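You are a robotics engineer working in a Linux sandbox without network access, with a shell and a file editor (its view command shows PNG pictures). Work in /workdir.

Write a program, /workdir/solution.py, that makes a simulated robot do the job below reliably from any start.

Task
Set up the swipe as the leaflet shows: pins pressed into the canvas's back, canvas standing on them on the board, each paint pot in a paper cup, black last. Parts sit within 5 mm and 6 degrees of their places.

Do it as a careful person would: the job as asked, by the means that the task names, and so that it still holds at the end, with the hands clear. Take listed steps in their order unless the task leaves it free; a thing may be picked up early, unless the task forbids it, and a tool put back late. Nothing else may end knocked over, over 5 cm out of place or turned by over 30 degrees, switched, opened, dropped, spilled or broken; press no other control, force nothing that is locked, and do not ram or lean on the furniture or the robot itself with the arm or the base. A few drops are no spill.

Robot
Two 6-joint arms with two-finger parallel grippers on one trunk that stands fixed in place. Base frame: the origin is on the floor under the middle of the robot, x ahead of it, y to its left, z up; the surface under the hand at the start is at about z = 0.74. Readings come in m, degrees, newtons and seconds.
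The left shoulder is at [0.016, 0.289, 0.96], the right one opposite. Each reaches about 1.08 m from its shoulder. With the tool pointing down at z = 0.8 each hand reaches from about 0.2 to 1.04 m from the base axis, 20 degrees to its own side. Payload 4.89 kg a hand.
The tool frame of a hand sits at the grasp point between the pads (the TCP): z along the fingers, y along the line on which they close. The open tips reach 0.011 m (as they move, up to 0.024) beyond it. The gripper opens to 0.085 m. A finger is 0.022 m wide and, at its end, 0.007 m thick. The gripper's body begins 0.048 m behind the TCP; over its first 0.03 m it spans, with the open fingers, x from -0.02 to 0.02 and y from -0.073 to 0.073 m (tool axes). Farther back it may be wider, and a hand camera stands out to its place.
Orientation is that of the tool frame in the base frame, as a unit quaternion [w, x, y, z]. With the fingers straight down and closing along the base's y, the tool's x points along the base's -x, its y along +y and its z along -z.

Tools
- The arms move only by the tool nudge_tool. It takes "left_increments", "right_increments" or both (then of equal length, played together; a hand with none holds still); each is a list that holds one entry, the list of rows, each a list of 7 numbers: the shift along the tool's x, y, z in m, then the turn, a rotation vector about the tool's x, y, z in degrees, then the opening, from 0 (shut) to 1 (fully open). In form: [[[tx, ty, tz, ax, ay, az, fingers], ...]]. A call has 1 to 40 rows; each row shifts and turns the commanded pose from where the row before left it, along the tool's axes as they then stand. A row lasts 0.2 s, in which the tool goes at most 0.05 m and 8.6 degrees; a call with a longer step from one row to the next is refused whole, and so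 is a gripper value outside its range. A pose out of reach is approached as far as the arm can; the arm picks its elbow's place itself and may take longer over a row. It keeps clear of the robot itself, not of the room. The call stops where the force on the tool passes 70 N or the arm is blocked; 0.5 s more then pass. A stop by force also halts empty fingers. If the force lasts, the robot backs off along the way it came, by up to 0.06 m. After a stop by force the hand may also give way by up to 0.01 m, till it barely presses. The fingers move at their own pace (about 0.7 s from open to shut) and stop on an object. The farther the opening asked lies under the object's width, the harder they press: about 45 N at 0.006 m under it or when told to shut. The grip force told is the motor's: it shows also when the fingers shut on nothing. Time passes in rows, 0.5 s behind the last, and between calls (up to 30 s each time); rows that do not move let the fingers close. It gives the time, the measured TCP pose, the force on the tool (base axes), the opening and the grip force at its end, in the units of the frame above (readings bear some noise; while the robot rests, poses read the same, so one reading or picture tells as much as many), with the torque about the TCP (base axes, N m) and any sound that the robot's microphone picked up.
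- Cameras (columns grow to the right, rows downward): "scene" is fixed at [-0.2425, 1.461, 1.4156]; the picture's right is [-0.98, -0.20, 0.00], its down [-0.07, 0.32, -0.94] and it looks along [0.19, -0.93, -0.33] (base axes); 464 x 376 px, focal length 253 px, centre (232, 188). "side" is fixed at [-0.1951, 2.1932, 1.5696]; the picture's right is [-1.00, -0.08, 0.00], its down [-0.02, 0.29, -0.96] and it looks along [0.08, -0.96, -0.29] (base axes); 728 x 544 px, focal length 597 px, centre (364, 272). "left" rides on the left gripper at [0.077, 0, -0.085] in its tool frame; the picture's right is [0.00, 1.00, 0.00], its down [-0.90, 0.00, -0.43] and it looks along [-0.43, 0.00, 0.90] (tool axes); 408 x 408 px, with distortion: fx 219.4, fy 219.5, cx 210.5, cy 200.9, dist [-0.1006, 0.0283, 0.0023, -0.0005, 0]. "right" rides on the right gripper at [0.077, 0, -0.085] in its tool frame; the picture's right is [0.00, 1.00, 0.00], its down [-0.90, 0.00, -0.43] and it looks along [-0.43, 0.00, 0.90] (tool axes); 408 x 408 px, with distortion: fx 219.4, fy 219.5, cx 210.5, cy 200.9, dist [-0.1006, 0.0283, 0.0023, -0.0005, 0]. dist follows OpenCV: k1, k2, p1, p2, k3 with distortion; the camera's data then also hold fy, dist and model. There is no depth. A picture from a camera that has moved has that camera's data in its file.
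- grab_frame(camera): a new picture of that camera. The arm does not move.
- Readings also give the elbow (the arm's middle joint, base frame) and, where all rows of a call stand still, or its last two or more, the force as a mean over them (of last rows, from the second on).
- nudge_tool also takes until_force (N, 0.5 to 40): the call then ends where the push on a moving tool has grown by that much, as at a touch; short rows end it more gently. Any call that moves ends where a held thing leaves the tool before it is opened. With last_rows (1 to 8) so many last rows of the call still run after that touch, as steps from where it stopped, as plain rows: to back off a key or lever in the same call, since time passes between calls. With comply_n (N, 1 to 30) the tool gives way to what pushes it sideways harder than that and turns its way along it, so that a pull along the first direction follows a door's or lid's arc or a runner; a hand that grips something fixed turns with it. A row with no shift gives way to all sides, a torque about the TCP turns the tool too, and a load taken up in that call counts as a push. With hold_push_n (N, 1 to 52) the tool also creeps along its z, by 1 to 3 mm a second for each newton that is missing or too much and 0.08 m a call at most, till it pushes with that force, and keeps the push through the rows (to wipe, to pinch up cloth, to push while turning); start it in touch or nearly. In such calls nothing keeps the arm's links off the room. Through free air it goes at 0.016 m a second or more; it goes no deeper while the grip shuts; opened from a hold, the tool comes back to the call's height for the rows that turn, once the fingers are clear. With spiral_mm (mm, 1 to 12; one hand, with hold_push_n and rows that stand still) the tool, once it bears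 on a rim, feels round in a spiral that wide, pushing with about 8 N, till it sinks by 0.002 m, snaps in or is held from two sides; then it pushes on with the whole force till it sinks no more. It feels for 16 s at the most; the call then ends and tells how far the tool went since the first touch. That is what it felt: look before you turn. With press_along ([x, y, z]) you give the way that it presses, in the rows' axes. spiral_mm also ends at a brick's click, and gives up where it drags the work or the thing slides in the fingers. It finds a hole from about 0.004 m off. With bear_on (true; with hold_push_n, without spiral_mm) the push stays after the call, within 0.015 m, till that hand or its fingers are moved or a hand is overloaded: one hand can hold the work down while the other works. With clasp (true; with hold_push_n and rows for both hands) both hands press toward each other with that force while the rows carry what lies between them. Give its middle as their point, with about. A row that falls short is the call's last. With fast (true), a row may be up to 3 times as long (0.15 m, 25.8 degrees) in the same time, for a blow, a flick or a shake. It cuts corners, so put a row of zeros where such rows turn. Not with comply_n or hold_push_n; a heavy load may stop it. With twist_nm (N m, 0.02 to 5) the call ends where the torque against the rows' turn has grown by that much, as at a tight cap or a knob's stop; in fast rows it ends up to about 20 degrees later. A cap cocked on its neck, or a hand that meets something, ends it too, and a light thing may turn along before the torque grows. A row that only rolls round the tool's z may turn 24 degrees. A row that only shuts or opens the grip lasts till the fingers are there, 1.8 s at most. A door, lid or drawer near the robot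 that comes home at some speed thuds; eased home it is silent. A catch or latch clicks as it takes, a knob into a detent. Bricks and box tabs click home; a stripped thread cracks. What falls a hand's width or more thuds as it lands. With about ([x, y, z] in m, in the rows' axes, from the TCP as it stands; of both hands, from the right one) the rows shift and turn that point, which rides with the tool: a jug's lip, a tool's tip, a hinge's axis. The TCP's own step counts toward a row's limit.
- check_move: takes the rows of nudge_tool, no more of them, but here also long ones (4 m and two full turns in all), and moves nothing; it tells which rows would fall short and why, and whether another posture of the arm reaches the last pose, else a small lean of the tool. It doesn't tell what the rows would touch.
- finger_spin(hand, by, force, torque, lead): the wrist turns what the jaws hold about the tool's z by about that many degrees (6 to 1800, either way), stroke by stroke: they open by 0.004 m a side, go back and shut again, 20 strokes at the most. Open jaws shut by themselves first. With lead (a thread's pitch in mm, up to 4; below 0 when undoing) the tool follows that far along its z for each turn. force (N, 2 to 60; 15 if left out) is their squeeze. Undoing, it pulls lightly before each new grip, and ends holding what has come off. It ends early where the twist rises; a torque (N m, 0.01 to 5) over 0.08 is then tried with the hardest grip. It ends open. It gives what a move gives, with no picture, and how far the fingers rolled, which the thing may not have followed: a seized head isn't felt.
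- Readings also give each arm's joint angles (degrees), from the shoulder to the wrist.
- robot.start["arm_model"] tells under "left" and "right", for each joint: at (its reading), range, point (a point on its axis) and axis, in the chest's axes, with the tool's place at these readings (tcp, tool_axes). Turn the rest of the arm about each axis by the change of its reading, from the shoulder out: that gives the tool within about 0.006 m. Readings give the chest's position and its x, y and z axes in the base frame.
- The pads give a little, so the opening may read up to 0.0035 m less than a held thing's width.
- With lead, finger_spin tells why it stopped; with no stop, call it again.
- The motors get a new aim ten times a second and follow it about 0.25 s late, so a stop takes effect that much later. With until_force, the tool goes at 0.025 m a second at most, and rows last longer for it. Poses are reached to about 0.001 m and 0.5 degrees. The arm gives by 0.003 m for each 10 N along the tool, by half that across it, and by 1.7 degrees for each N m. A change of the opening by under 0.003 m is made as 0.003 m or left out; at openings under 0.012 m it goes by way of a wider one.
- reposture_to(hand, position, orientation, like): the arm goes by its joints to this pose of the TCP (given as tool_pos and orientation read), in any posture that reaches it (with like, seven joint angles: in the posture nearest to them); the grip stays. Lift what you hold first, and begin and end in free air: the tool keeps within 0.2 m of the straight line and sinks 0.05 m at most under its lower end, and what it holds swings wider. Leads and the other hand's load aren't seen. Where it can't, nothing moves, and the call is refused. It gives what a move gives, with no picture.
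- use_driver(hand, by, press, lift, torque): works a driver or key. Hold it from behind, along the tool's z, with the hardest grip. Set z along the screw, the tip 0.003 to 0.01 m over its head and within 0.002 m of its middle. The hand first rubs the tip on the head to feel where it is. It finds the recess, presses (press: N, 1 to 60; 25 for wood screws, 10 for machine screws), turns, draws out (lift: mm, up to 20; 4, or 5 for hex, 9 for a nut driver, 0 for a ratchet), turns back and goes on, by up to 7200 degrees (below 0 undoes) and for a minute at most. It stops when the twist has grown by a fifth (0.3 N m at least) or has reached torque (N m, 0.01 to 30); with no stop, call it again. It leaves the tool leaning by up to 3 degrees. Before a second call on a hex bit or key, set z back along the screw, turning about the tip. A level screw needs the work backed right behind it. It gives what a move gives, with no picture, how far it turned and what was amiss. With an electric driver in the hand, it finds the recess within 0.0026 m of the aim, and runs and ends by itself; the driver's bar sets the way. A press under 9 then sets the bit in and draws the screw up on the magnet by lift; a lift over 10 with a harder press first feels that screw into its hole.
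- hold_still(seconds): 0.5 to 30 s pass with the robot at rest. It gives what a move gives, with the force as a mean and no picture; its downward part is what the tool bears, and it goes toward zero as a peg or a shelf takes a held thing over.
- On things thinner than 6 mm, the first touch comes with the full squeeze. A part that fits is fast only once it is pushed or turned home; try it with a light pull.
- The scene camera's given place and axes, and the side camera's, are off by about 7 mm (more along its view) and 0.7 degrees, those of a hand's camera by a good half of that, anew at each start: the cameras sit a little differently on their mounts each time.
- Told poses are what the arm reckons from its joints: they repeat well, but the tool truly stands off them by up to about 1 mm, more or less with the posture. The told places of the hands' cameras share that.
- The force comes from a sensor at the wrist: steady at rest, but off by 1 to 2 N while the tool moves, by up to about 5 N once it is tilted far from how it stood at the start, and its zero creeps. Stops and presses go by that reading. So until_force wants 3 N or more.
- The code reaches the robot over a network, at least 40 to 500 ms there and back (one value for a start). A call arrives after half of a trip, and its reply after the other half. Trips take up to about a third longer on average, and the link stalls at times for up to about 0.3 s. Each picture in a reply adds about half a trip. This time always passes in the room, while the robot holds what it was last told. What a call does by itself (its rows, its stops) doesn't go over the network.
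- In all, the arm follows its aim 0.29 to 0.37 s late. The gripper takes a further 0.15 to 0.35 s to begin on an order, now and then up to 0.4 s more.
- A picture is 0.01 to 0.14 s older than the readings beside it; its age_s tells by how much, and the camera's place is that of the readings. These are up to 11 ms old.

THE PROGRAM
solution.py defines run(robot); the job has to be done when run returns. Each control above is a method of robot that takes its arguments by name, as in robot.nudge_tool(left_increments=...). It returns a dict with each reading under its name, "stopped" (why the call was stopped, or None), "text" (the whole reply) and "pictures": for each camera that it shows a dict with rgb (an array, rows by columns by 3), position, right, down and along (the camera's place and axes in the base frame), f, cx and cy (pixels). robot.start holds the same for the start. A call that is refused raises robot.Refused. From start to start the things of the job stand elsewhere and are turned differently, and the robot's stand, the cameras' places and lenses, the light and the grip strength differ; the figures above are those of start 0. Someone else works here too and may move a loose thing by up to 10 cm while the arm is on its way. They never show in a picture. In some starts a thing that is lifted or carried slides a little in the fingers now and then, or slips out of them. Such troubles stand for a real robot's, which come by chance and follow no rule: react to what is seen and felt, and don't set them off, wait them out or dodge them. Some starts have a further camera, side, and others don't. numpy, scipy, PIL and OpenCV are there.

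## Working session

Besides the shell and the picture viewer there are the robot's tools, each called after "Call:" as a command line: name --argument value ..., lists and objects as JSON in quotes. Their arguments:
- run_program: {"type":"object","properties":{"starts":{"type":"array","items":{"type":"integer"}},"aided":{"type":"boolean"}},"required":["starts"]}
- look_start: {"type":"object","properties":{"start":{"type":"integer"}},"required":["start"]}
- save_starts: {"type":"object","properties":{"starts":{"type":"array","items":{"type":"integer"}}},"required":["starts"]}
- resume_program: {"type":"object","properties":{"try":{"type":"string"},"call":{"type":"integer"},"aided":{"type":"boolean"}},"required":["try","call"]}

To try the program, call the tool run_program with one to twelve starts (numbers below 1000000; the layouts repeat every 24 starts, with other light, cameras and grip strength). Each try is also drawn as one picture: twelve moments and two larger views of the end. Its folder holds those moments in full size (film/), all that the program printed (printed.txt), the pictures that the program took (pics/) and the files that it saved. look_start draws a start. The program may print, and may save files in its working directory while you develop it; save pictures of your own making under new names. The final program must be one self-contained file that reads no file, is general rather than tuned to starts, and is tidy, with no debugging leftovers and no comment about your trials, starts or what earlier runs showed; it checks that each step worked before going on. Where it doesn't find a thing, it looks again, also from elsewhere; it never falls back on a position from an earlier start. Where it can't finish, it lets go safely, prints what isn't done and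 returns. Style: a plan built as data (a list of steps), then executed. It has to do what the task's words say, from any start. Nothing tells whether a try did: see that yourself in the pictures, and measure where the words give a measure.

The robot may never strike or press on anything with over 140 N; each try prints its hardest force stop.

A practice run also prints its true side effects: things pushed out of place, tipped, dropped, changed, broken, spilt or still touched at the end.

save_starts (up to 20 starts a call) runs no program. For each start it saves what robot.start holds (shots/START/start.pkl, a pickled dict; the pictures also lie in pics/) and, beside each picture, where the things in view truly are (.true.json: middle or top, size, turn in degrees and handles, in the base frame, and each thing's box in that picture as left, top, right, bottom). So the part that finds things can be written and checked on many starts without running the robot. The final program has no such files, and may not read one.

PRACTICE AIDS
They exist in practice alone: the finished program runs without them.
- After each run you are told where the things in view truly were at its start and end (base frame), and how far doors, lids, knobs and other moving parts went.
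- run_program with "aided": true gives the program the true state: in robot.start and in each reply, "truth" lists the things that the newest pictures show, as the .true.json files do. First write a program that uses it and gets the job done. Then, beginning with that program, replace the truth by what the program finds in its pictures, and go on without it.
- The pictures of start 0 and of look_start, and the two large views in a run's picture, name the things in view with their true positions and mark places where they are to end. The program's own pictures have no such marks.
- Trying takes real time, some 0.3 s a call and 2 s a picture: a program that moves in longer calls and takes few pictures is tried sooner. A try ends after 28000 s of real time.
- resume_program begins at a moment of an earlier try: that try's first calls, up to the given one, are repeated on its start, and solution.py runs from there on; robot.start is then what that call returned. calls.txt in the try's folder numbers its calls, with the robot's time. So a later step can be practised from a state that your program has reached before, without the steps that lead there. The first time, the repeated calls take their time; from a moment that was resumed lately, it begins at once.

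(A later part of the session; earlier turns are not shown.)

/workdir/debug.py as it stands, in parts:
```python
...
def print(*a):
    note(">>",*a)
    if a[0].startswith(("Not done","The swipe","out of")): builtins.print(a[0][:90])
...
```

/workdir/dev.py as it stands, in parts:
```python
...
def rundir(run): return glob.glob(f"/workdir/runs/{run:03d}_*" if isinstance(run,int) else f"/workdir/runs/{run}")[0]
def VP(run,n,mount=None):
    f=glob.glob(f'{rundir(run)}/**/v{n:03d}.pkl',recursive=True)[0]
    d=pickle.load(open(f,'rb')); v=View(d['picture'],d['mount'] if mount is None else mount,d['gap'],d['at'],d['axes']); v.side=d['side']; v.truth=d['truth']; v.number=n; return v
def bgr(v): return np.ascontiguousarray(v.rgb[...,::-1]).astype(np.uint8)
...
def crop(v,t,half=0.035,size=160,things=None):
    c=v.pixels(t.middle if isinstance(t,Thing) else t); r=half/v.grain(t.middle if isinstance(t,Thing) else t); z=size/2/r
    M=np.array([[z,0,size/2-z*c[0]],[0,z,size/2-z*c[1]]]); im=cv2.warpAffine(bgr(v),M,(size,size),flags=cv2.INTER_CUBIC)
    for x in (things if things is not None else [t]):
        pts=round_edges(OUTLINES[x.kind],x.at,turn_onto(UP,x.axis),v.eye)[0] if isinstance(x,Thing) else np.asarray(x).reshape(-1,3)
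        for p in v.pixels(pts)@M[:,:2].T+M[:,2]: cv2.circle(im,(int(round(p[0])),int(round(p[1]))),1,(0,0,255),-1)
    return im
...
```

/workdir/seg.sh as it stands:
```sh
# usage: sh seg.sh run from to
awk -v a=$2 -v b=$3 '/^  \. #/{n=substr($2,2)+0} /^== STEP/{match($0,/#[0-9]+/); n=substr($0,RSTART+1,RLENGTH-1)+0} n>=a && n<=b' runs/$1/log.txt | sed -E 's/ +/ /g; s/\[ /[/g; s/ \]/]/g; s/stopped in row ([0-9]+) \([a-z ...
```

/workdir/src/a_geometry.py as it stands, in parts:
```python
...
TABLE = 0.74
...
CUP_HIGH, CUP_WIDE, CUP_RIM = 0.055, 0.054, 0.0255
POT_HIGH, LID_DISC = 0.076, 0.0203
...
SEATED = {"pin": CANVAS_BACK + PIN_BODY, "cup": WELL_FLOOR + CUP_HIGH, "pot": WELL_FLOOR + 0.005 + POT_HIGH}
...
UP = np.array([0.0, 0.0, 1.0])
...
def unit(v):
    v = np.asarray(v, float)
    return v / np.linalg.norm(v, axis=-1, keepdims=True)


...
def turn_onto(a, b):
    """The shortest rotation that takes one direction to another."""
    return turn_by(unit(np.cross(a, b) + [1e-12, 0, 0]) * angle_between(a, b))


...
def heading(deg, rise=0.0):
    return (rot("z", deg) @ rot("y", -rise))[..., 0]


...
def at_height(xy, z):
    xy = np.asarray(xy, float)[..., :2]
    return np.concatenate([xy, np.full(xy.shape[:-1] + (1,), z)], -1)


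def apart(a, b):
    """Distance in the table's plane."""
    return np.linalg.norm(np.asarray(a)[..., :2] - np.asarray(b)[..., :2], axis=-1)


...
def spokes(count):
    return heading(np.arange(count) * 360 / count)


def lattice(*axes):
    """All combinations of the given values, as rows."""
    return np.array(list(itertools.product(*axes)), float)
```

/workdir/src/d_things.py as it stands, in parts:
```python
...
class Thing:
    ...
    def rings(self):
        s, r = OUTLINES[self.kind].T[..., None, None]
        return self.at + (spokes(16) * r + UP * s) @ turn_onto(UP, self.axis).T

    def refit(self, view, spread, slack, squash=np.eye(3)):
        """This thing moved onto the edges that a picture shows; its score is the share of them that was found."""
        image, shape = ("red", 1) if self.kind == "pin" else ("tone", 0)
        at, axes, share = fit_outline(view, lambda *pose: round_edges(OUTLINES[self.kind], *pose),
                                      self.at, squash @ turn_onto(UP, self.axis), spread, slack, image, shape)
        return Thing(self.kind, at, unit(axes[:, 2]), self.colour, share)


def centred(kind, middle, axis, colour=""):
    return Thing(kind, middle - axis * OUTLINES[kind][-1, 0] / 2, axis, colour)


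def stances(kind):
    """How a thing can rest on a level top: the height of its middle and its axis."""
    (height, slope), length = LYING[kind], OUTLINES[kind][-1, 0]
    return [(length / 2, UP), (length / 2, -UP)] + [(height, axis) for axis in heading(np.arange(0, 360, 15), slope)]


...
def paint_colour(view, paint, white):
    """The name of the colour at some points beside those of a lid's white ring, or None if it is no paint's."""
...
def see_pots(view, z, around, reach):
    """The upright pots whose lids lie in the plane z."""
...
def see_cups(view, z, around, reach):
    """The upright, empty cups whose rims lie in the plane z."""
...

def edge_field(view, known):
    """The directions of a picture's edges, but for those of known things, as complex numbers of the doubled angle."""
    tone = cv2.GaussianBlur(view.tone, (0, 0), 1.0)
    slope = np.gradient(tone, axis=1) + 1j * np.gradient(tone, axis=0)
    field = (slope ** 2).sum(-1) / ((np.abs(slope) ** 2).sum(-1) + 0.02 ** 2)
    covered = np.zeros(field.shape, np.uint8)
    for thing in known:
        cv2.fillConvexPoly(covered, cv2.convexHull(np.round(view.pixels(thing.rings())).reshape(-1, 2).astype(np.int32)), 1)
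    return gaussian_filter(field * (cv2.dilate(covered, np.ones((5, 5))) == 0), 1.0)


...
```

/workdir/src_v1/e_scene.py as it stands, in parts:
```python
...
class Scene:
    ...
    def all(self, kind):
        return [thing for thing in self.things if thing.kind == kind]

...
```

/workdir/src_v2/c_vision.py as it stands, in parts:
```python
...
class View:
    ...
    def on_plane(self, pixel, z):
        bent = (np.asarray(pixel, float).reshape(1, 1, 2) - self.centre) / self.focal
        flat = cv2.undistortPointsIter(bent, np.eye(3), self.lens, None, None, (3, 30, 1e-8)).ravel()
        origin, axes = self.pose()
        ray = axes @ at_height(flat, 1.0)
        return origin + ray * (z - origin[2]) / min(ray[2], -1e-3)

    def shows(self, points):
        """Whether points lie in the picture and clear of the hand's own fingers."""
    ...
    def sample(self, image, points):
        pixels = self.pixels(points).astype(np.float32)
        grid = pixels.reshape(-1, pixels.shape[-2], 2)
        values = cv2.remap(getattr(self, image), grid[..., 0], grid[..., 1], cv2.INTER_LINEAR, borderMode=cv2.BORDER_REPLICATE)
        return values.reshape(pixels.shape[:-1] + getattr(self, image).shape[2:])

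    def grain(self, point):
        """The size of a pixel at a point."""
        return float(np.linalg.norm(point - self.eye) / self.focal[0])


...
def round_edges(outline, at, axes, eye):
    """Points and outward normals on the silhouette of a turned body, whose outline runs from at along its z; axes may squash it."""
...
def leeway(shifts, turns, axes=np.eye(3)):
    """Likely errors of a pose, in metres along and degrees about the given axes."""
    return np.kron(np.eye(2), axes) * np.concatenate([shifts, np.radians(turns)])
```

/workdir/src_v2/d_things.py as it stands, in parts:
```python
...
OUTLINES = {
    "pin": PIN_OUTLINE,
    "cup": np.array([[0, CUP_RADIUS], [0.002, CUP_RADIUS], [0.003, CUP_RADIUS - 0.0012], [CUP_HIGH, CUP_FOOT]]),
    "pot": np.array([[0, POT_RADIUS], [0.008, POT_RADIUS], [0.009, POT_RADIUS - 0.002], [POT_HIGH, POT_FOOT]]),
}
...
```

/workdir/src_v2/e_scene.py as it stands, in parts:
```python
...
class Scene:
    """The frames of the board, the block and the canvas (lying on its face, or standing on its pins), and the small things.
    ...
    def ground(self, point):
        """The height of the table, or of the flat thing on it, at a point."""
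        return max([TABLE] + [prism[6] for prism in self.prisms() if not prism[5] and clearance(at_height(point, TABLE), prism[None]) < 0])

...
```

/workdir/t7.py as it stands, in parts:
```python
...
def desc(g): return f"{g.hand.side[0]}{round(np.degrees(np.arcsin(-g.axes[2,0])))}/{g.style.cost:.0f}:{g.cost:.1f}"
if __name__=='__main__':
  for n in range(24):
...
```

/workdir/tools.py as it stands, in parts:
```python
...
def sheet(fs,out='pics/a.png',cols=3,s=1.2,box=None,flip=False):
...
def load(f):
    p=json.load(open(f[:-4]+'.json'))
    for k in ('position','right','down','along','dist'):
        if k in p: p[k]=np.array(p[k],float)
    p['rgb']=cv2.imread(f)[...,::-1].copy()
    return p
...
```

View /workdir/pics/a.png

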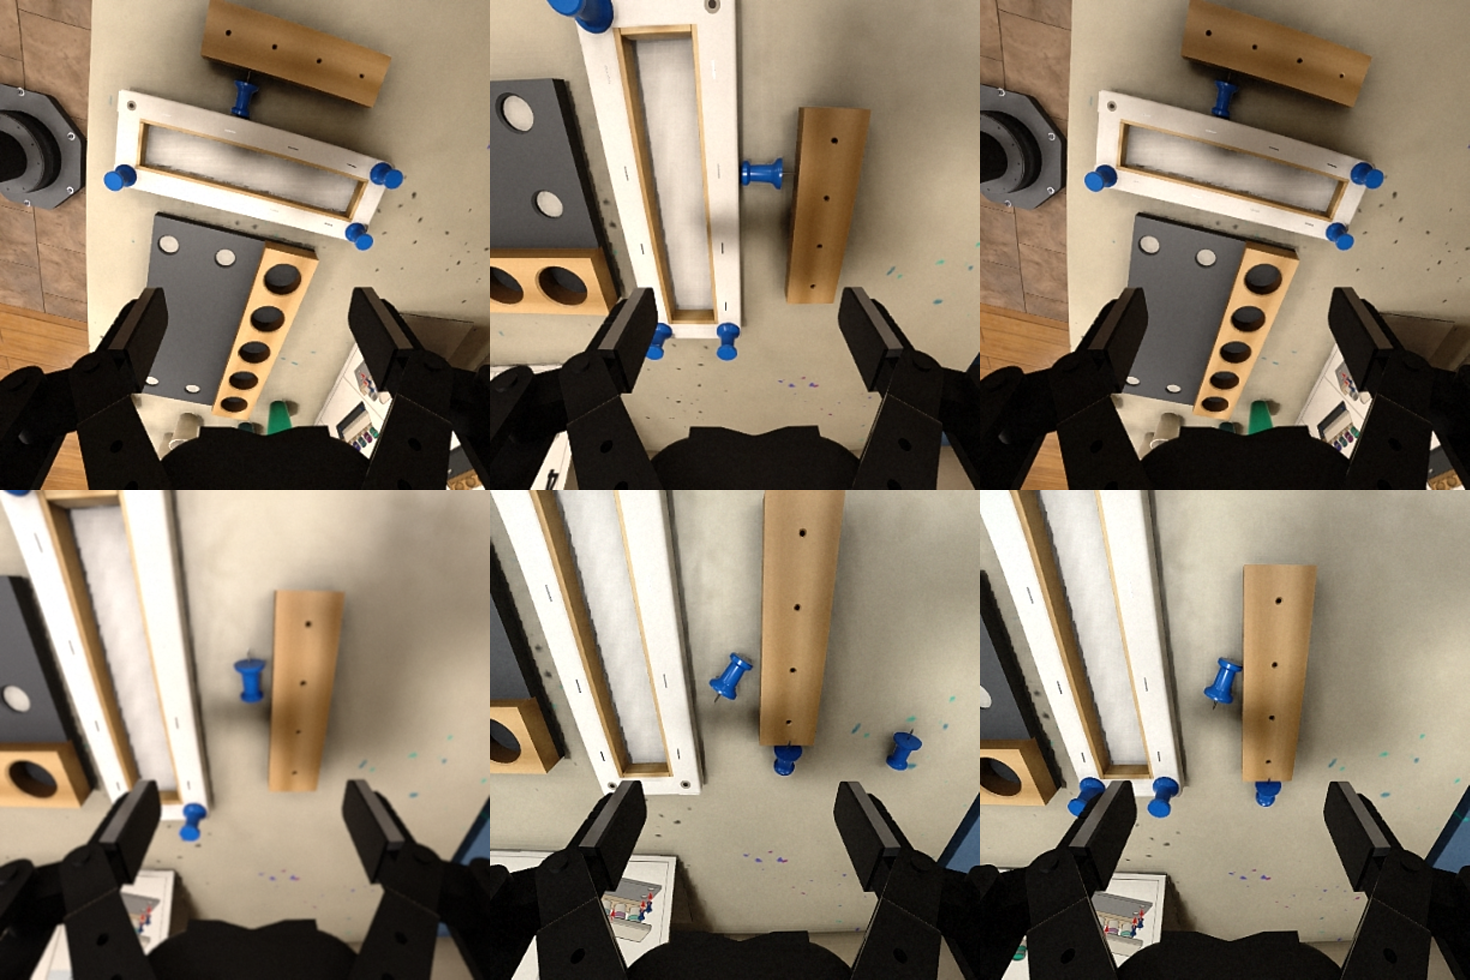

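```bash
cd /workdir && sh seg.sh 019_start14 33 106 170 | grep -vE '^ *(tight|look)' | sed -E 's/ e\[[^]]*\]//' | cut -c1-150
```

```text
== STEP pin 1 pressed into the canvas #33 real 117 cpu 9
 . #34 88.7 l [0.6427 0.1099 0.8836] F[0.3 -0.6 0.8] g0.0851 0.0 
 plan pin [0.6165 0.1092 0.7502] [0.6371 0.7658 0.0872] 0.89
 ('left', 0.038, 3.5, 50) None
 . #36 95.6 l [0.6122 0.1032 0.805] F[-0.4 -1.6 2.2] g0.0375 0.0 
 hover pin [0.2417 0.5498 0.] 0.08029921389915133 0.98
 . #38 97.0 l [0.6126 0.1043 0.805] F[-0.2 -1. 2.3] g0.0375 0.1 
 . #39 99.9 l [0.6129 0.1041 0.7646] F[0.3 -0.9 2.4] g0.0375 0.1 
 . #40 101.9 l [0.6128 0.1042 0.7646] F[-0.2 -1.2 2.5] g0.0196 28.5 
 . #41 109.6 l [0.9098 0.2928 0.8232] F[0.3 -1.3 1.8] g0.0196 29.0 
 loose [1.4714 0.1174 -0.7614] [0.0256 -5.8822 -0.0043] 1.0
 TRUTH pin prior-true [-0.2 0. -0.7] tilt 0 1 seen-true [-0.4 0.1 0.] 6
 hole [0.9234 0.2885 0.762] [0.923 0.2875 0.793]
 . #43 112.3 l [0.9123 0.292 0.8249] F[0.4 -1. 1.4] g0.0196 28.9 
 TRUTH pin prior-true [-1.1 0.6 0.2] tilt 0 5 seen-true [-1.1 0.7 0.2] 0
 hole [0.9235 0.2886 0.762] [0.923 0.2875 0.793]
 . #45 113.7 l [0.9112 0.2927 0.8163] F[0.9 -1.1 1.7] g0.0196 29.0 
 . #46 114.9 l [0.9123 0.2938 0.8163] F[0.3 -1.3 1.5] g0.0196 28.7 
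 . #47 116.2 l [0.9111 0.2938 0.8166] F[0.4 -1. 1.8] g0.0196 28.8 
 . #48 133.7 l [0.9117 0.2878 0.805] F[3.3 -0.3 7.5] g0.0196 29.0 the left tool went since the first touch: [0.0004, -0.0061, -0.0081]
 pressed False [0.0179 -5.5307 -8.4092] 133.7 None
 . #49 135.7 l [0.9103 0.2867 0.8205] F[0.3 -1.4 1.2] g0.0196 28.5 
 . #50 137.5 l [0.9102 0.291 0.8208] F[0.6 -1.1 1.2] g0.0196 28.8 
 loose [-4.4725 0.0335 -3.3373] [-0.105 16.8441 0.0599] 0.68
 TRUTH pin prior-true [-0.5 0.4 9.] tilt 1 26 seen-true [-0.5 0.4 8.9] 1
 hole None [0.923 0.2875 0.793]
 . #52 142.2 l [0.7889 0.2984 0.9666] F[0.5 -0.4 0.4] g0.0196 28.8 
 holes [0.7734 0.3184 1.8977] ['empty', 'empty', 'empty', 'empty'] [(array([0.9059, 0.5723]), 0.93), (array([0.9114, 0.4562]), 0.68), (array([0.7965, 
 . #54 146.7 l [0.9005 0.2911 0.8213] F[0.4 -1.2 1.5] g0.0196 28.8 
 loose [-5.1407 -0.0096 -4.262] [0.003 1.6315 -0.0049] 0.74
 TRUTH pin prior-true [-0.9 0. 8.7] tilt 1 26 seen-true [-5.5 -0. 4.] 2
 hole [0.9141 0.2872 0.762] [0.913 0.286 0.793]
 . #56 148.7 l [0.9028 0.2923 0.8098] F[0.5 -0.9 1.4] g0.0196 29.1 
 . #57 149.9 l [0.9039 0.2934 0.8099] F[0.5 -1.4 1.3] g0.0196 28.7 
 . #58 151.2 l [0.9028 0.2923 0.8099] F[0.6 -1.3 1.3] g0.0196 29.0 
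 . #59 157.0 l [0.9047 0.2897 0.7882] F[-0.2 -0.9 3.9] g0.0196 28.8 @3 it sank and bears ag the left tool went since the first touch: [0.0013, -0.0023
 pressed False [1.4634 -3.2464 -18.7865] 157.0 @3 it sank and bears again, or is held from two sides
 . #60 158.5 l [0.9047 0.2898 0.7872] F[0.1 -1.3 1.5] g0.0304 0.0 
 . #61 160.3 l [0.9046 0.2897 0.8272] F[0.5 -1. 1.9] g0.0304 0.0 
 . #62 164.6 l [0.7793 0.2981 0.9702] F[0.5 -0.7 0.3] g0.0851 0.0 
 holes [0.7572 0.3232 2.1071] ['empty', 'empty', 'empty', 'empty'] [(array([0.9059, 0.5723]), 0.93), (array([0.9117, 0.4581]), 0.67), (array([0.7967, 
== STEP pin 1 pressed into the canvas #63 real 247 cpu 12
 . #64 170.0 l [0.7509 0.1806 1.0673] F[0.3 -1. 0.4] g0.0851 0.0 
 . #66 175.4 l [0.9366 0.5732 0.8827] F[0.4 -0.7 0.1] g0.0851 0.1 
 plan pin [0.9048 0.5727 0.7502] [-0.9945 0.058 0.0872] 0.85
 None (4.9, 'left', (0,), array([0.9319, 0.5473, 0.7502]))
 . #68 179.2 l [0.9013 0.574 0.8059] F[0.5 -0.5 0.8] g0.0384 0.0 
 hover pin [-0.33 -0.153 0.] 0.4288104708647899 0.93
 . #70 180.6 l [0.9012 0.5731 0.8056] F[0.5 -0.4 0.8] g0.0384 0.0 
 . #71 183.5 l [0.9011 0.5726 0.766] F[0.3 -0.7 1.] g0.0384 0.0 
 . #72 185.3 l [0.9009 0.5726 0.766] F[0.6 -0.7 0.6] g0.0196 28.6 
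 . #73 193.0 l [0.9354 0.5462 0.7901] F[0.1 0.1 0.5] g0.0196 28.6 
 TRUTH pin prior-true [-0.9 -0.7 -0.] tilt 95 93 seen-true [-0.5 -0.9 0.2] 95
 . #75 194.4 l [0.934 0.5457 0.7867] F[0.3 -0.3 0.6] g0.0196 29.0 
 . #76 197.0 l [0.9343 0.5451 0.7659] F[0.2 -0.1 1.3] g0.0196 28.5 @10 the force on the to
 . #77 198.2 l [0.9343 0.5451 0.7659] F[0.2 0. 0.2] g0.0304 0.1 
 . #78 200.1 l [0.9342 0.5452 0.8061] F[0.3 -0.3 0.2] g0.0304 0.1 
 . #79 207.1 l [0.9587 0.5462 0.8832] F[0.3 -0.5 0.5] g0.0851 0.0 
 plan pin [0.9312 0.5469 0.7502] [0.8321 -0.5477 0.0872] 0.87
 ('left', 0.038, 3.3, 50) None
 . #81 214.5 l [0.9245 0.5515 0.8056] F[0.7 -1.5 2.3] g0.0384 0.1 
 hover pin [1.0229 0.0411 0.] 0.3405909735489903 0.93
 . #83 215.9 l [0.9266 0.5506 0.8057] F[0.5 -1.4 2.3] g0.0384 0.1 
 . #84 218.8 l [0.9266 0.5504 0.7654] F[0.5 -1.4 2.9] g0.0384 0.1 
 . #85 220.8 l [0.9266 0.5504 0.7654] F[0.4 -1.7 2.3] g0.0196 28.8 
 . #86 226.9 l [0.8844 0.2869 0.8225] F[-0.2 -1.5 2.6] g0.0196 28.8 
 loose [1.5598 -0.115 -1.1131] [0.1423 -6.4357 -0.1156] 0.93
 TRUTH pin prior-true [-1.5 0.6 1.1] tilt 0 1 seen-true [-1.8 0.4 1.6] 6
 hole [0.8972 0.2923 0.762] [0.8982 0.2913 0.793]
 . #88 229.4 l [0.887 0.2877 0.824] F[-0.1 -1.6 2.3] g0.0196 28.5 
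 TRUTH pin prior-true [-1.2 -0.2 1.1] tilt 0 6 seen-true [-1.1 -0.3 1.1] 0
 hole [0.8971 0.2921 0.762] [0.8982 0.2913 0.793]
 . #90 230.8 l [0.8847 0.2887 0.8165] F[0.1 -1. 2.1] g0.0196 29.0 
 . #91 248.3 l [0.8823 0.2857 0.8042] F[1.6 -1.2 9.] g0.0196 29.0 the left tool went since the first touch: [-0.0028, -0.0032, -0.0083]
 pressed False [-2.333 -2.8775 -8.9238] 248.3 None
 . #92 250.4 l [0.8818 0.2855 0.8205] F[-0.6 -2.1 1.8] g0.0196 29.3 
 . #93 252.0 l [0.8848 0.2881 0.8208] F[-0.3 -1.4 1.7] g0.0196 28.2 
 loose [-4.275 0.0329 -0.7614] [0.0647 28.6091 0.065] 0.86
 TRUTH pin prior-true [-2. 0.3 9.8] tilt 0 29 seen-true [0.2 0.3 0.3] 29
 hole None [0.8982 0.2913 0.793]
 . #95 257.7 l [0.7642 0.3027 0.9663] F[0.4 -0.6 0.6] g0.0196 28.8 
 holes [0.7428 0.3192 0.757] ['empty', 'empty', 'empty', 'empty'] [(array([0.911 , 0.4579]), 0.64), (array([0.7967, 0.4189]), 0.85), (array([0.9517, 0
>> pin 1 pressed into the canvas: there is no room to put the pin down
 loose [-1.1951 0.0193 0.3181] [-0.036 -3.456 0.0599] 0.89
 TRUTH pin prior-true [1.4 0.5 0.1] tilt 67 68 seen-true [-0.4 0.6 1.7] 64
 . #98 262.7 l [0.6479 0.5297 0.7897] F[-0.3 -0.8 0.8] g0.0196 29.0 
 loose [-0.645 -0.0037 2.4475] [0.0271 8.3679 -0.0222] 0.91
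 TRUTH pin prior-true [-1.2 -0.4 2.3] tilt 95 99 seen-true [-0.6 -0.4 1.8] 103
 . #100 264.5 l [0.6486 0.5307 0.7894] F[-0.4 -1. 0.5] g0.0196 28.8 
 . #101 267.0 l [0.6481 0.5305 0.7672] F[-0.4 -0.9 0.6] g0.0196 28.8 @10 the force on the to
 . #102 268.6 l [0.648 0.5305 0.7673] F[-0.5 -0.8 0.9] g0.0304 0.1 
 . #103 270.5 l [0.6476 0.5306 0.8076] F[0. -0.6 0.7] g0.0304 0.0 
 . #104 272.2 l [0.6472 0.5313 0.848] F[0. -1. 0.9] g0.0304 0.0 
 . #105 276.0 l [0.7476 0.2994 0.972] F[0.3 -0.6 0.6] g0.0851 0.0 
 holes [0.7428 0.3187 0.7762] ['empty', 'empty', 'empty', 'empty'] [(array([0.911 , 0.4579]), 0.14), (array([0.9517, 0.2192]), 0.87), (array([0.6488, 
== STEP pin 1 pressed into the canvas #106 real 414 cpu 18
```

```bash
cd /workdir && ls runs; for r in runs/01[6-9]_*; do grep -B3 'TRUTH pin' $r/log.txt 2>/dev/null| grep -vE '^--|^  \. ' | sed -E 's/ +/ /g; s/\[ /[/g; s/ \]/]/g; s/([0-9]\.[0-9])[0-9]{2,3}/\1/g' | awk -v r=$(basename $r) '/look/{printf "\n%s %s", r,$2} /tight|loose/{printf " %s %s", substr($1,1,1), $NF} /TRUTH/{$1="";$2=""; printf "%s",$0}'; done | sed 's/prior-true/P/; s/seen-true/S/; s/_start/_/' | cut -c1-120
```

```text
003_start0
004_start0
005_start0
006_start0
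007_start0
008_start0
009_start0
010_start0
011_start0
012_start0
013_start0
014_start1
014_start2
014_start3
015_start1
016_start1
017_start0
017_start1
017_start2
017_start3
017_start6
017_start7
017_start8
017_start9
018_start0
018_start1
018_start3
018_start7
019_start10
019_start11
019_start12
019_start13
019_start14
019_start15
019_start16
019_start17
019_start18
019_start19
019_start20
019_start8

019_10 v014 t 0.73 l 0.89  P [0.5 0.6 -0.8] tilt 0 2 S [0.2 0.9 0.4] 1
019_10 v018 t 0.75  P [0.6 0.2 -0.9] tilt 0 1 S [0.7 0.7 -0.7] 1
019_10 v022 t 0.79  P [0.1 0.1 -0.6] tilt 0 2 S [0.1 -0.1 -0.5] 0
019_13 v014 t 0.8  P [-0.1 -1.5 -0.2] tilt 0 2 S [-0.2 -0.6 -0.5] 1
019_13 v018 t 0.97  P [-0.5 -0.6 -0.6] tilt 0 2 S [-0.2 1. -0.3] 1
019_13 v022 t 1.0  P [1.2 -0.2 0.3] tilt 95 94 S [0.8 0.1 -0.3] 95
019_13 v025 t 0.6 l 0.73  P [0.1 -0.6 -1.] tilt 0 1 S [0.3 -0.1 -0.9] 1
019_14 v016 t 0.71 l 1.0  P [-0.2 0. -0.7] tilt 0 1 S [-0.4 0.1 0.] 6
019_14 v017 t 0.79  P [-1.1 0.6 0.2] tilt 0 5 S [-1.1 0.7 0.2] 0
019_14 v018 t 0.06 l 0.68  P [-0.5 0.4 9.] tilt 1 26 S [-0.5 0.4 8.9] 1
019_14 v020 t 0.2 l 0.74  P [-0.9 0. 8.7] tilt 1 26 S [-5.5 -0. 4.] 2
019_14 v025 t 0.76  P [-0.9 -0.7 -0.] tilt 95 93 S [-0.5 -0.9 0.2] 95
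019_14 v028 t 0.74 l 0.93  P [-1.5 0.6 1.1] tilt 0 1 S [-1.8 0.4 1.6] 6
019_14 v029 t 0.97  P [-1.2 -0.2 1.1] tilt 0 6 S [-1.1 -0.3 1.1] 0
019_14 v030 t 0.22 l 0.86  P [-2. 0.3 9.8] tilt 0 29 S [0.2 0.3 0.3] 29
019_14 v032 t 0.33 l 0.89  P [1.4 0.5 0.1] tilt 67 68 S [-0.4 0.6 1.7] 64
019_14 v033 t 0.43 l 0.91  P [-1.2 -0.4 2.3] tilt 95 99 S [-0.6 -0.4 1.8] 103
019_14 v040 t 0.8  P [-0.2 1.1 -0.1] tilt 0 1 S [0.1 0.6 0.1] 1
019_14 v052 t 0.0 l 0.63  P [0.5 -0.5 0.] tilt 95 94 S [0.5 -0.5 0.] 95
019_14 v055 t 0.79  P [-0.9 0.7 0.5] tilt 0 0 S [-0.6 0.7 0.4] 0
019_20 v017 t 0.76  P [0.3 0.8 -0.5] tilt 0 1 S [0.3 0.5 -0.5] 0
019_20 v021 t 0.35 l 0.39  P [-1. -3.3 -0.9] tilt 95 93 S [-0.8 -3.5 -0.7] 95
019_20 v024 t 0.67 l 0.66  P [-0. 0.1 0.2] tilt 0 3 S [0.3 0.3 0.3] 0
019_20 v028 t 0.32 l 0.39  P [0.3 -2.6 1.7] tilt 95 94 S [0.3 -2.5 1.5] 95
019_20 v031 t 0.23 l 0.37  P [-1.9 -3.4 -1.5] tilt 95 93 S [-1.7 -3.3 -1.] 95
019_20 v034 t 0.0 l 0.75  P [1.6 -1.1 -0.] tilt 95 94 S [0.9 -1.1 -1.8] 110
019_20 v037 t 0.68 l 0.71  P [0.9 -0.1 0.3] tilt 0 1 S [0.6 -0.3 -0.] 0
019_8 v014  P [12.8 -3.6 -43.] tilt 95 95 gone [0.7, 0.5, 0.7]
019_8 v019 t 0.69 l 0.71  P [0.5 0. -0.3] tilt 0 1 S [0.6 0.1 -0.2] 0
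019_8 v021 t 0.6 l 0.72  P [0.4 0.4 -0.1] tilt 0 1 S [0.2 0.3 -0.3] 0
019_8 v025 t 0.94  P [0.2 -0.4 -0.1] tilt 95 93 S [0.5 0.1 0.3] 95
019_8 v028 t 0.8  P [0.7 0.4 0.1] tilt 1 1 S [0.3 0.1 -0.4] 1
019_8 v032 t 0.28 l 0.41  P [2.4 2.8 1.5] tilt 95 93 S [2.3 2.8 1.4] 95
019_8 v035 t 0.68 l 0.85  P [-0.1 -0.3 0.1] tilt 0 1 S [-0.3 -0.1 1.9] 2
019_8 v045 t 0.24 l 0.42  P [-2. 0.4 -0.8] tilt 95 100 S [-1.9 0.4 -0.6] 95
019_8 v048 t 0.69 l 0.81  P [0.3 -0.9 -0.1] tilt 0 1 S [0.2 -0.3 -0.2] 1
```

```bash
cd /workdir && cat > /tmp/a.py <<'E'
from dev import *
ims=[]
for run,n in (('019_start14',16),('019_start14',17),('019_start14',18),('019_start14',28),('019_start14',29),('019_start14',30),('019_start10',14),('019_start13',18),('019_start13',25),('019_start20',37),('019_start8',21),('019_start8',35)):
    v=VP(run,n); t=min([t for t in v.truth if 'pin' in t['name']],key=lambda t:np.linalg.norm(t['centre']-v.tool_at))
    c=np.array(t['centre']); im=crop(v,c,0.03,260,things=[]); cv2.putText(im,f'{run[-2:]}/{n} {t["tilt"]}',(3,14),0,0.45,(0,0,255),1); ims.append(im)
print(t)
sheet(ims,cols=6,s=1)
E
python3 - < /tmp/a.py
```

```text
{'name': 'blue push pin', 'centre': [0.633, 0.292, 0.797], 'size': [0.026, 0.026, 0.044], 'yaw': 60.0, 'tilt': 1, 'foot_top_z': [0.775, 0.82]}
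```

View /workdir/pics/a.png

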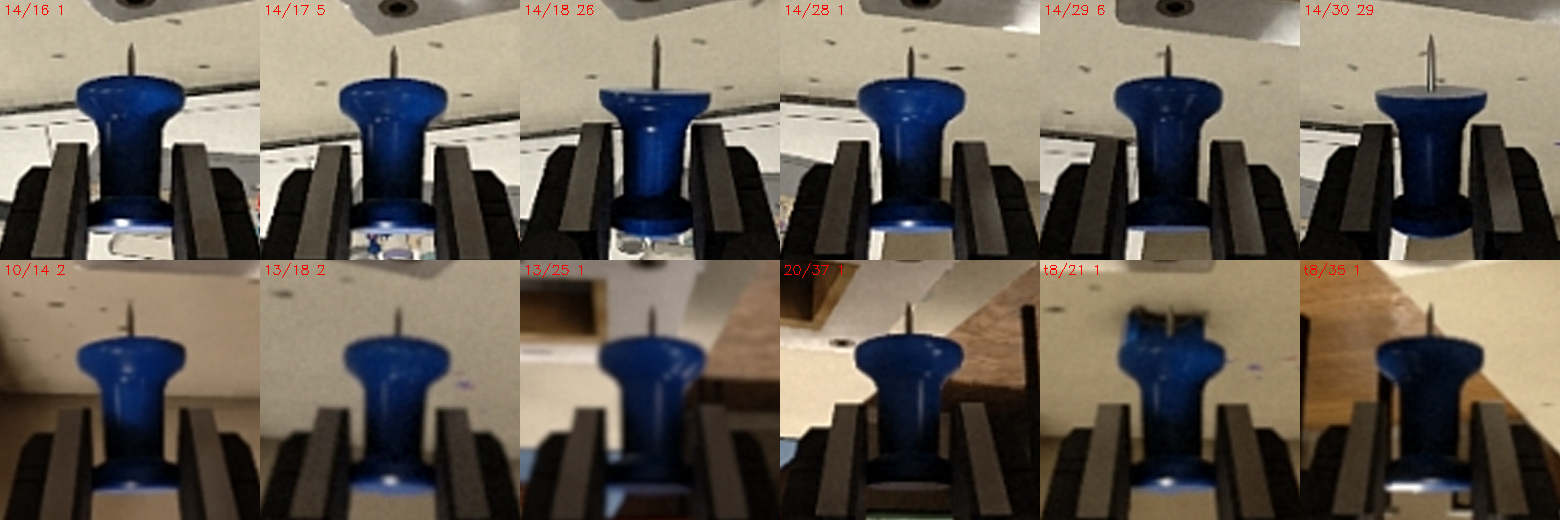

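```bash
cd /workdir && cat > /tmp/a.py <<'E'
from dev import *
import re
out=[]
for run in ('019_start17','019_start18','019_start16','019_start15'):
    for f in sorted(glob.glob(rundir(run)+'/v*.pkl')):
        n=int(f[-7:-4]); v=VP(run,n)
        ts=[t for t in v.truth or [] if ('cup' in t['name'] or 'pot' in t['name']) and t.get('tilt',0)>15 and np.linalg.norm(t['centre']-v.tool_at)>0.06 and v.shows(np.array(t['centre']))]
        if ts and v.gap>0.08: out.append((run,n,[(t['name'],t['centre'],t['tilt'],t['yaw']) for t in ts]))
print(len(out)); 
last={}
for r,n,ts in out:
    for t in ts: last.setdefault((r,t[0],tuple(np.round(t[1],2)),t[2]//10),[]).append(n)
for k,v in last.items(): print(k[0][-2:],k[1],[float(x) for x in k[2]],k[3]*10,len(v),v[:4])
pickle.dump(out,open('/tmp/fallen.pkl','wb'))
E
python3 - < /tmp/a.py
```

```text
144
17 violet paint pot [0.75, -0.23, 0.76] 80 28 [13, 14, 15, 16]
17 black paint pot [0.83, -0.28, 0.76] 80 33 [13, 14, 15, 16]
17 violet paint pot [0.74, -0.25, 0.76] 80 5 [29, 30, 31, 32]
17 green paint pot [0.93, -0.02, 0.76] 80 12 [41, 42, 43, 44]
17 magenta paint pot [0.9, -0.23, 0.76] 80 4 [56, 57, 58, 59]
18 magenta paint pot [1.02, -0.11, 0.76] 80 32 [14, 15, 16, 17]
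18 small paper cup [0.76, -0.33, 0.76] 80 30 [20, 21, 22, 23]
18 black paint pot [0.93, -0.33, 0.76] 80 31 [26, 27, 28, 29]
18 green paint pot [0.99, -0.18, 0.76] 80 23 [32, 33, 34, 35]
18 small paper cup [0.84, -0.2, 0.78] 80 6 [38, 39, 40, 41]
18 small paper cup [0.82, -0.24, 0.77] 100 14 [48, 49, 50, 51]
18 small paper cup [0.84, -0.16, 0.78] 80 14 [48, 49, 50, 51]
18 small paper cup [0.86, -0.3, 0.76] 80 9 [54, 55, 56, 57]
16 green paint pot [0.87, -0.27, 0.76] 80 65 [70, 71, 72, 73]
```

```bash
cd /workdir && cat > /tmp/a.py <<'E'
from dev import *
sheet([bgr(VP(r,n)) for r,n in (('019_start17',14),('019_start17',42),('019_start17',58),('019_start18',39),('019_start18',49),('019_start18',55),('019_start16',71),('017_start8',23))],cols=4,s=1.15)
E
python3 - < /tmp/a.py
```

```text
(no output)
```

View /workdir/pics/a.png

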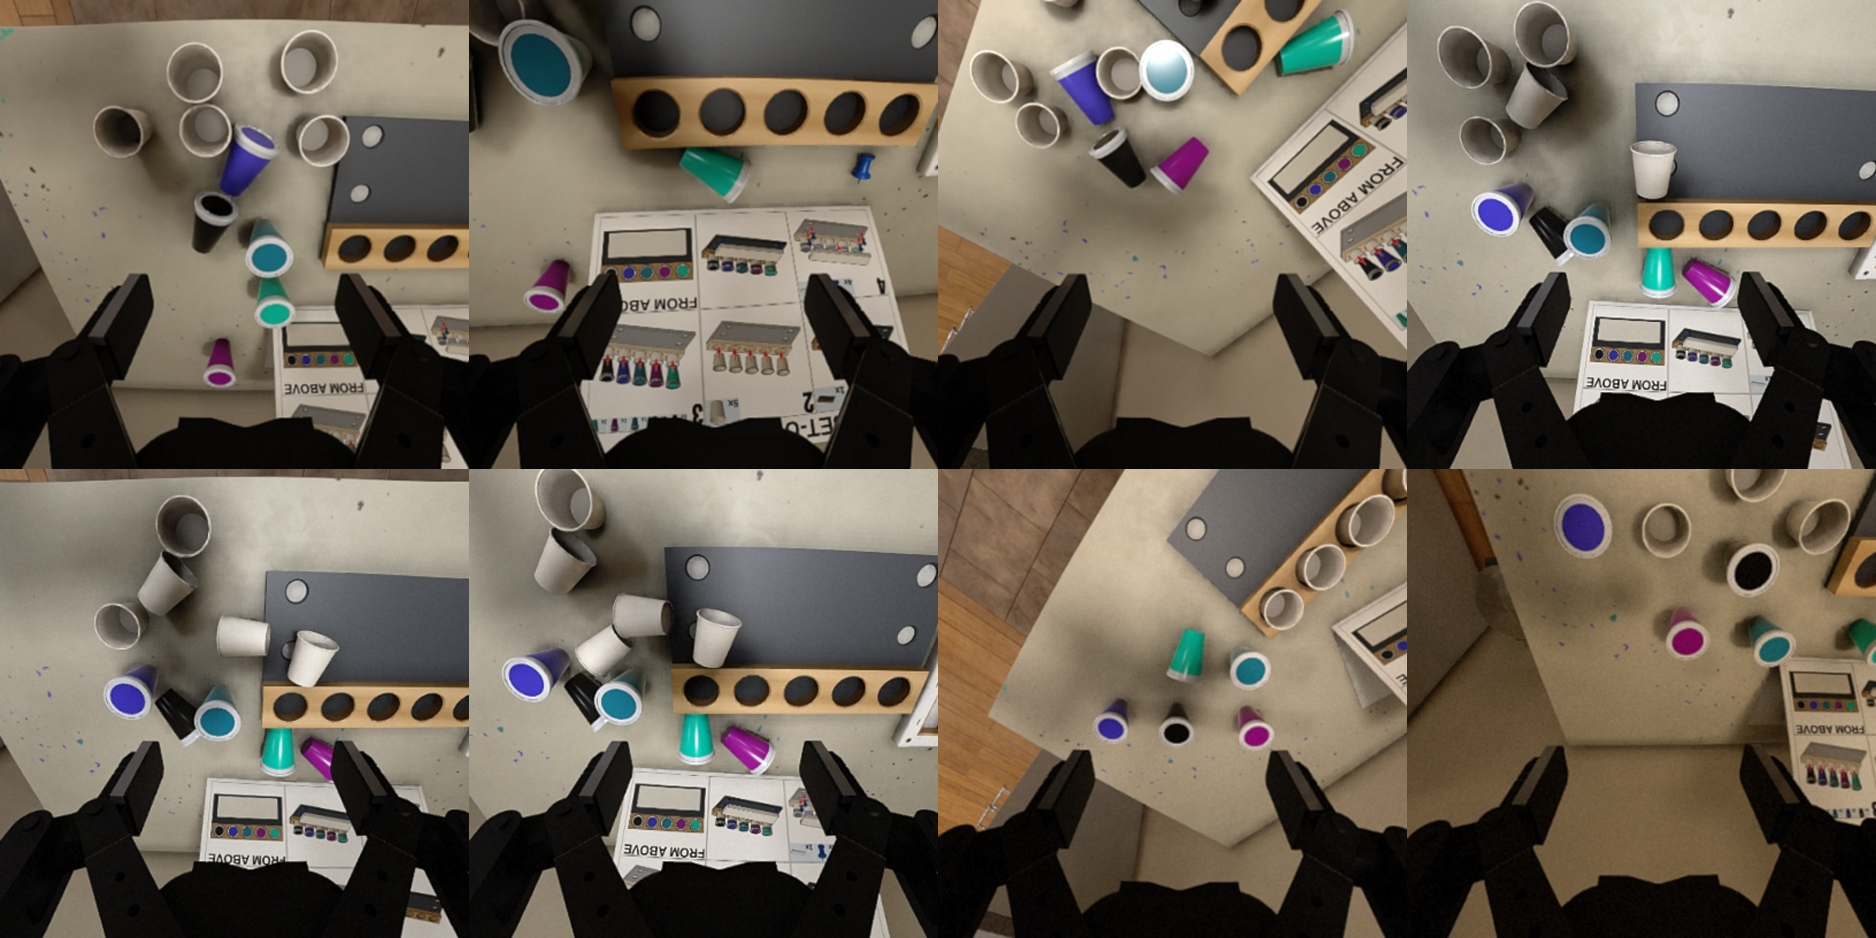

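```bash
cd /workdir && cp -r src src_v3 && python3 - <<'E'
import re
s=open('src/d_things.py').read()
i=s.index('def edge_field')
s=s[:i]+'''def edge_field(view, standing):
    """The directions of a picture's edges as complex numbers of the doubled angle; not a number where standing things or the fingers are."""
    tone = cv2.GaussianBlur(view.tone, (0, 0), 1.0)
    slope = np.gradient(tone, axis=1) + 1j * np.gradient(tone, axis=0)
    field = gaussian_filter((slope ** 2).sum(-1) / ((np.abs(slope) ** 2).sum(-1) + 0.02 ** 2), 1.0)
    covered = np.zeros(field.shape, np.uint8)
    for thing in standing:
        cv2.fillConvexPoly(covered, cv2.convexHull(np.round(view.pixels(thing.rings())).reshape(-1, 2).astype(np.int32)), 1)
    return np.where(cv2.dilate(covered, np.ones((5, 5))), np.nan, field)


def silhouette_votes(view, field, thing, shifts):
    """How well edges run along each point of a thing's silhouette, for some shifts in the picture; and the points' normals."""
    points, normals = round_edges(OUTLINES[thing.kind], thing.at, turn_onto(UP, thing.axis), view.eye)
    pixels = view.pixels(points) @ [1, 1j]
    along = view.pixels(points + 0.001 * np.cross(normals, unit(points - view.eye))) @ [1, 1j] - pixels
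    probes = np.round(pixels + shifts @ [[1], [1j]])
    seen = field[np.clip(probes.imag, 0, len(field) - 1).astype(int), np.clip(probes.real, 0, field.shape[1] - 1).astype(int)]
    return np.nan_to_num(-(seen * np.conj(along) / along).real, nan=0.25), normals


def wall_points(view, thing, stations):
    """Points on the side of a thing's wall that faces the camera: a row round it for each station."""
    front = unit(np.cross(thing.axis, np.cross(view.eye - thing.middle, thing.axis)))
    ways = heading(np.linspace(-60, 60, 9))[:, :2] @ [front, np.cross(thing.axis, front)]
    return thing.at + (thing.axis * stations[:, None])[:, None] + ways * np.interp(stations, *OUTLINES[thing.kind].T)[:, None, None]


def fallen_guesses(view, field, kind, ground, around, reach):
    guesses, steps = [], np.arange(-reach, reach + 0.01, 0.05)
    for tile in at_height(lattice(steps, steps) + around[:2], TABLE + 0.025):
        if apart(tile, around) < reach + 0.02 and view.shows(tile):
            shifts = lattice(*[np.arange(-1, 1, 2 * view.grain(tile) / 0.028) * 0.028 / view.grain(tile)] * 2)
            for z, (height, axis) in itertools.product({ground(tile + 0.025 * way) for way in spokes(4)}, stances(kind)):
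                middle = at_height(tile, z + height)
                scores = silhouette_votes(view, field, centred(kind, middle, axis), shifts)[0].mean(1)
                middle = view.on_plane(view.pixels(middle) + shifts[scores.argmax()], middle[2])
                if scores.max() > 0.25 and ground(middle) == z:
                    guesses.append((scores.max(), centred(kind, middle, axis)))
    return [guess for _, guess in sorted(guesses, key=lambda guess: -guess[0])]
'''
open('src/d_things.py','w').write(s)
E
cat > feat.py <<'E'
from dev import *
import sys
def scene_for(v,cache={}):
    sc=Scene(); 
    return sc
def ground_for(run):
    fs=sorted(glob.glob(rundir(run)+'/s*.pkl')); st=pickle.load(open(fs[-1],'rb'))
    sc=Scene(); sc.board=st['scene']['board']; sc.wells=['empty']*5; return sc
def features(v,field,t):
    votes,normals=silhouette_votes(v,field,t,np.zeros((1,2))); votes=votes[0]
    side=np.cross(t.axis,unit(v.eye-t.middle)); side=unit(side); ax=np.cross(unit(v.eye-t.middle),side)
    sec=np.argmax(np.stack([normals@side,-normals@side,normals@ax,-normals@ax]),0)
    secs=sorted(votes[sec==k].mean() if (sec==k).any() else 0 for k in range(4))
    L=OUTLINES[t.kind][-1,0]
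    w=wall_points(v,t,np.linspace(0.25,0.85,8)*L); tone=v.sample('tone',w)
    rough=np.median(np.abs(tone-np.median(tone,0)).mean((0,2)))
    prof=np.median(tone,0).mean(1); table=np.median(v.tone.reshape(-1,3)[::7][(v.light.ravel()[::7]>np.percentile(v.light,45))],0)
    col=np.median(tone.reshape(-1,3),0)-table
    name=paint_colour(v,w,wall_points(v,t,np.array([0.004]))[0]) if t.kind=='pot' else ''
    return dict(share=t.score,mean=votes.mean(),s0=secs[0],s1=secs[1],rough=rough,bow=prof[3:6].mean()-(prof[0]+prof[-1])/2,span=np.ptp(prof),lum=col.mean(),rb=col[0]-col[2],gm=col[1]-(col[0]+col[2])/2,name=name,shown=v.shows(t.rings()).mean())
if __name__=='__main__':
    part=int(sys.argv[1]); jobs=[]
    F=pickle.load(open('/tmp/fallen.pkl','rb'))
    jobs=[(r,n) for r,n,_ in F if r[-2:]!='16' or n%6==0]+[('017_start8',n) for n in range(21,26)]
    for r in ('019_start11','019_start12','019_start15','019_start19'):
        ns=[n for n in range(9,60) if glob.glob(rundir(r)+f'/v{n:03d}.pkl') and VP(r,n).gap>0.08]; jobs+=[(r,n) for n in ns[::4]]
    rows=[]
    for r,n in jobs[part::2]:
        v=VP(r,n)
        if v.gap<0.08: continue
        sc=ground_for(r); around=v.on_plane([210,170],TABLE); t0=time.time()
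        up=[t for t in see_pots(v,TABLE+POT_HIGH,around,0.3)+see_cups(v,TABLE+CUP_HIGH,around,0.3) if sc.ground(t.at)==TABLE]+see_cups(v,SEATED['cup'],around,0.3)+see_pots(v,SEATED['pot'],around,0.3)
        field=edge_field(v,up)
        for kind in ('cup','pot'):
            fits=[]
            for g in fallen_guesses(v,field,kind,sc.ground,around,0.2):
                if abs(g.axis[2])<0.9 and len(fits)<30 and sum(apart(g.middle,f.middle)<0.025 for f in fits)<4:
                    f=g.refit(v,leeway([0.003,0.003,0.001],[2,2,8]),0.005); fits.append(f)
                    rows.append(dict(run=r,n=n,kind=kind,rank=len(fits),at=f.at,axis=f.axis,middle=f.middle,**features(v,field,f)))
        rows.append(dict(run=r,n=n,kind='view',around=around,time=time.time()-t0))
    pickle.dump(rows,open(f'/tmp/feat{part}.pkl','wb'))
E
(timeout 570 python3 feat.py 0 & timeout 570 python3 feat.py 1; wait) 2>&1 | tail -5; ls -la /tmp/feat*.pkl
```

```text
-rw-r--r-- 1 agent agent 1490893 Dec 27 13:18 /tmp/feat0.pkl
-rw-r--r-- 1 agent agent 1466892 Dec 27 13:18 /tmp/feat1.pkl
```

```bash
cd /workdir && cat > ana.py <<'E'
from dev import *
rows=pickle.load(open('/tmp/feat0.pkl','rb'))+pickle.load(open('/tmp/feat1.pkl','rb'))
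views=[r for r in rows if r['kind']=='view']; print(len(views),np.mean([r['time'] for r in views]))
by={}
for r in rows:
    if r['kind']!='view': by.setdefault((r['run'],r['n']),[]).append(r)
pos={'cup':[],'pot':[]}; neg={'cup':[],'pot':[]}; miss=[]; near={'cup':[],'pot':[]}
base=lambda r: 0.3*r['share']+0.4*r['mean']+0.15*r['s0']+0.15*r['s1']
for V in views:
    v=VP(V['run'],V['n']); rs=by.get((V['run'],V['n']),[]); used=set()
    for t in v.truth or []:
        kind='cup' if 'cup' in t['name'] else 'pot' if 'pot' in t['name'] else None
        if kind and t.get('tilt',0)>30:
            c=np.array(t['centre']); m=[r for r in rs if r['kind']==kind and apart(r['middle'],c)<0.025]; used|={id(r) for r in m}
            if apart(c,V['around'])<0.19 and v.shows(c+0.04*spokes(8)).all():
                b=max(m,key=base,default=None)
                if b is not None and apart(b['middle'],c)<0.007: b['true']=t['name']; pos[kind].append(b)
                else: miss.append((V['run'],V['n'],t['name'],c,b and round(base(b),2)))
    for r in rs:
        if id(r) not in used and r['shown']>0.9: neg[r['kind']].append(r)
if __name__=='__main__':
  for k in pos:
    print(k,len(pos[k]),len(neg[k]))
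    for r in pos[k]+neg[k]: r['base']=base(r)
    top=sorted(neg[k],key=lambda r:-base(r))[:150]
    for f in ('base','rank','share','mean','s0','s1','rough','bow','span','lum','rb','gm'):
        print(f'  {f:6s}',np.round(np.percentile([r[f] for r in pos[k]],[0,5,25,50,75,95,100]),3),np.round(np.percentile([r[f] for r in top],[0,5,50,95,100]),3))
  print(Counter((r['true'],r['name']) for r in pos['pot'])); print(Counter(r['name'] for r in sorted(neg['pot'],key=lambda r:-base(r))[:150]))
  print(len(miss)); print(Counter((m[0][-2:],m[2],tuple(np.round(m[3][:2],2))) for m in miss))
E
python3 ana.py | sed 's/np.float64//g'
```

```text
123 8.633328040440878
cup 58 2977
  base   [0.53  0.546 0.601 0.637 0.802 0.873 0.891] [0.563 0.565 0.633 0.744 0.83 ]
  rank   [ 1.    1.    2.    6.   12.75 27.   30.  ] [ 1.    1.    3.   10.55 24.  ]
  share  [0.6   0.675 0.773 0.882 0.976 1.    1.   ] [0.4   0.5   0.678 0.82  0.911]
  mean   [0.448 0.512 0.551 0.639 0.77  0.833 0.863] [0.534 0.585 0.683 0.785 0.819]
  s0     [0.182 0.248 0.361 0.477 0.663 0.767 0.834] [0.009 0.242 0.437 0.736 0.791]
  s1     [0.375 0.437 0.524 0.602 0.767 0.833 0.843] [0.342 0.493 0.647 0.8   0.873]
  rough  [0.004 0.005 0.016 0.03  0.051 0.071 0.106] [0.029 0.044 0.079 0.241 0.413]
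  bow    [0.058 0.129 0.184 0.256 0.374 0.531 0.784] [-1.11  -0.758  0.287  0.523  0.651]
  span   [0.183 0.228 0.359 0.531 0.68  1.13  1.265] [0.221 0.346 0.772 1.34  1.789]
  lum    [-0.342 -0.243  0.001  0.197  0.296  0.382  0.433] [-1.912 -1.746 -0.607 -0.52  -0.353]
  rb     [-0.153 -0.101 -0.075 -0.059 -0.044 -0.009 -0.001] [-2.637 -2.474 -0.117  0.116  0.382]
  gm     [-0.037 -0.032 -0.028 -0.025 -0.02  -0.012  0.007] [-1.584 -1.491 -0.003  1.256  1.343]
pot 103 2571
  base   [0.427 0.515 0.572 0.621 0.672 0.722 0.75 ] [0.484 0.485 0.504 0.558 0.624]
  rank   [ 1.  1.  2.  3.  7. 19. 29.] [ 1.    1.   10.   27.55 29.  ]
  share  [0.53  0.593 0.665 0.714 0.78  0.86  0.96 ] [0.471 0.538 0.652 0.781 0.864]
  mean   [0.42  0.494 0.575 0.629 0.669 0.727 0.782] [0.425 0.454 0.523 0.573 0.669]
  s0     [-0.059  0.209  0.352  0.439  0.536  0.639  0.716] [-0.2    0.013  0.249  0.408  0.499]
  s1     [0.328 0.426 0.51  0.593 0.658 0.744 0.779] [0.272 0.326 0.461 0.647 0.712]
  rough  [0.029 0.038 0.064 0.09  0.152 0.41  0.523] [0.006 0.022 0.233 0.534 0.606]
  bow    [-1.187 -0.991 -0.275 -0.011  0.221  0.388  0.547] [-1.378 -1.139 -0.028  0.43   0.902]
  span   [0.165 0.31  0.493 0.738 1.017 1.461 1.638] [0.112 0.261 0.863 1.541 1.662]
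  lum    [-2.122 -1.873 -1.406 -0.756 -0.584 -0.483 -0.376] [-1.452 -1.253 -0.446  0.3    0.409]
  rb     [-2.321 -2.236 -1.008 -0.126 -0.011  0.146  0.176] [-0.927 -0.317 -0.03   0.395  0.672]
  gm     [-1.576 -1.512 -0.598 -0.031  0.055  1.127  1.164] [-0.483 -0.119 -0.021  0.079  0.559]
Counter({('black paint pot', 'black'): 32, ('green paint pot', 'green'): 23, ('magenta paint pot', 'magenta'): 23, ('violet paint pot', 'violet'): 22, ('black paint pot', None): 2, ('violet paint pot', None): 1})
Counter({None: 123, 'violet': 11, 'teal': 9, 'black': 5, 'green': 2})
29
Counter({('18', 'black paint pot', ((0.93), (-0.33))): 11, ('18', 'green paint pot', ((0.99), (-0.18))): 6, ('17', 'green paint pot', ((0.93), (-0.02))): 4, ('17', 'black paint pot', ((0.83), (-0.28))): 2, ('18', 'small paper cup', ((0.82), (-0.24))): 2, ('18', 'magenta paint pot', ((1.02), (-0.11))): 1, ('17', 'violet paint pot', ((0.75), (-0.23))): 1, ('18', 'small paper cup', ((0.76), (-0.33))): 1, ('18', 'small paper cup', ((0.86), (-0.3))): 1})
```

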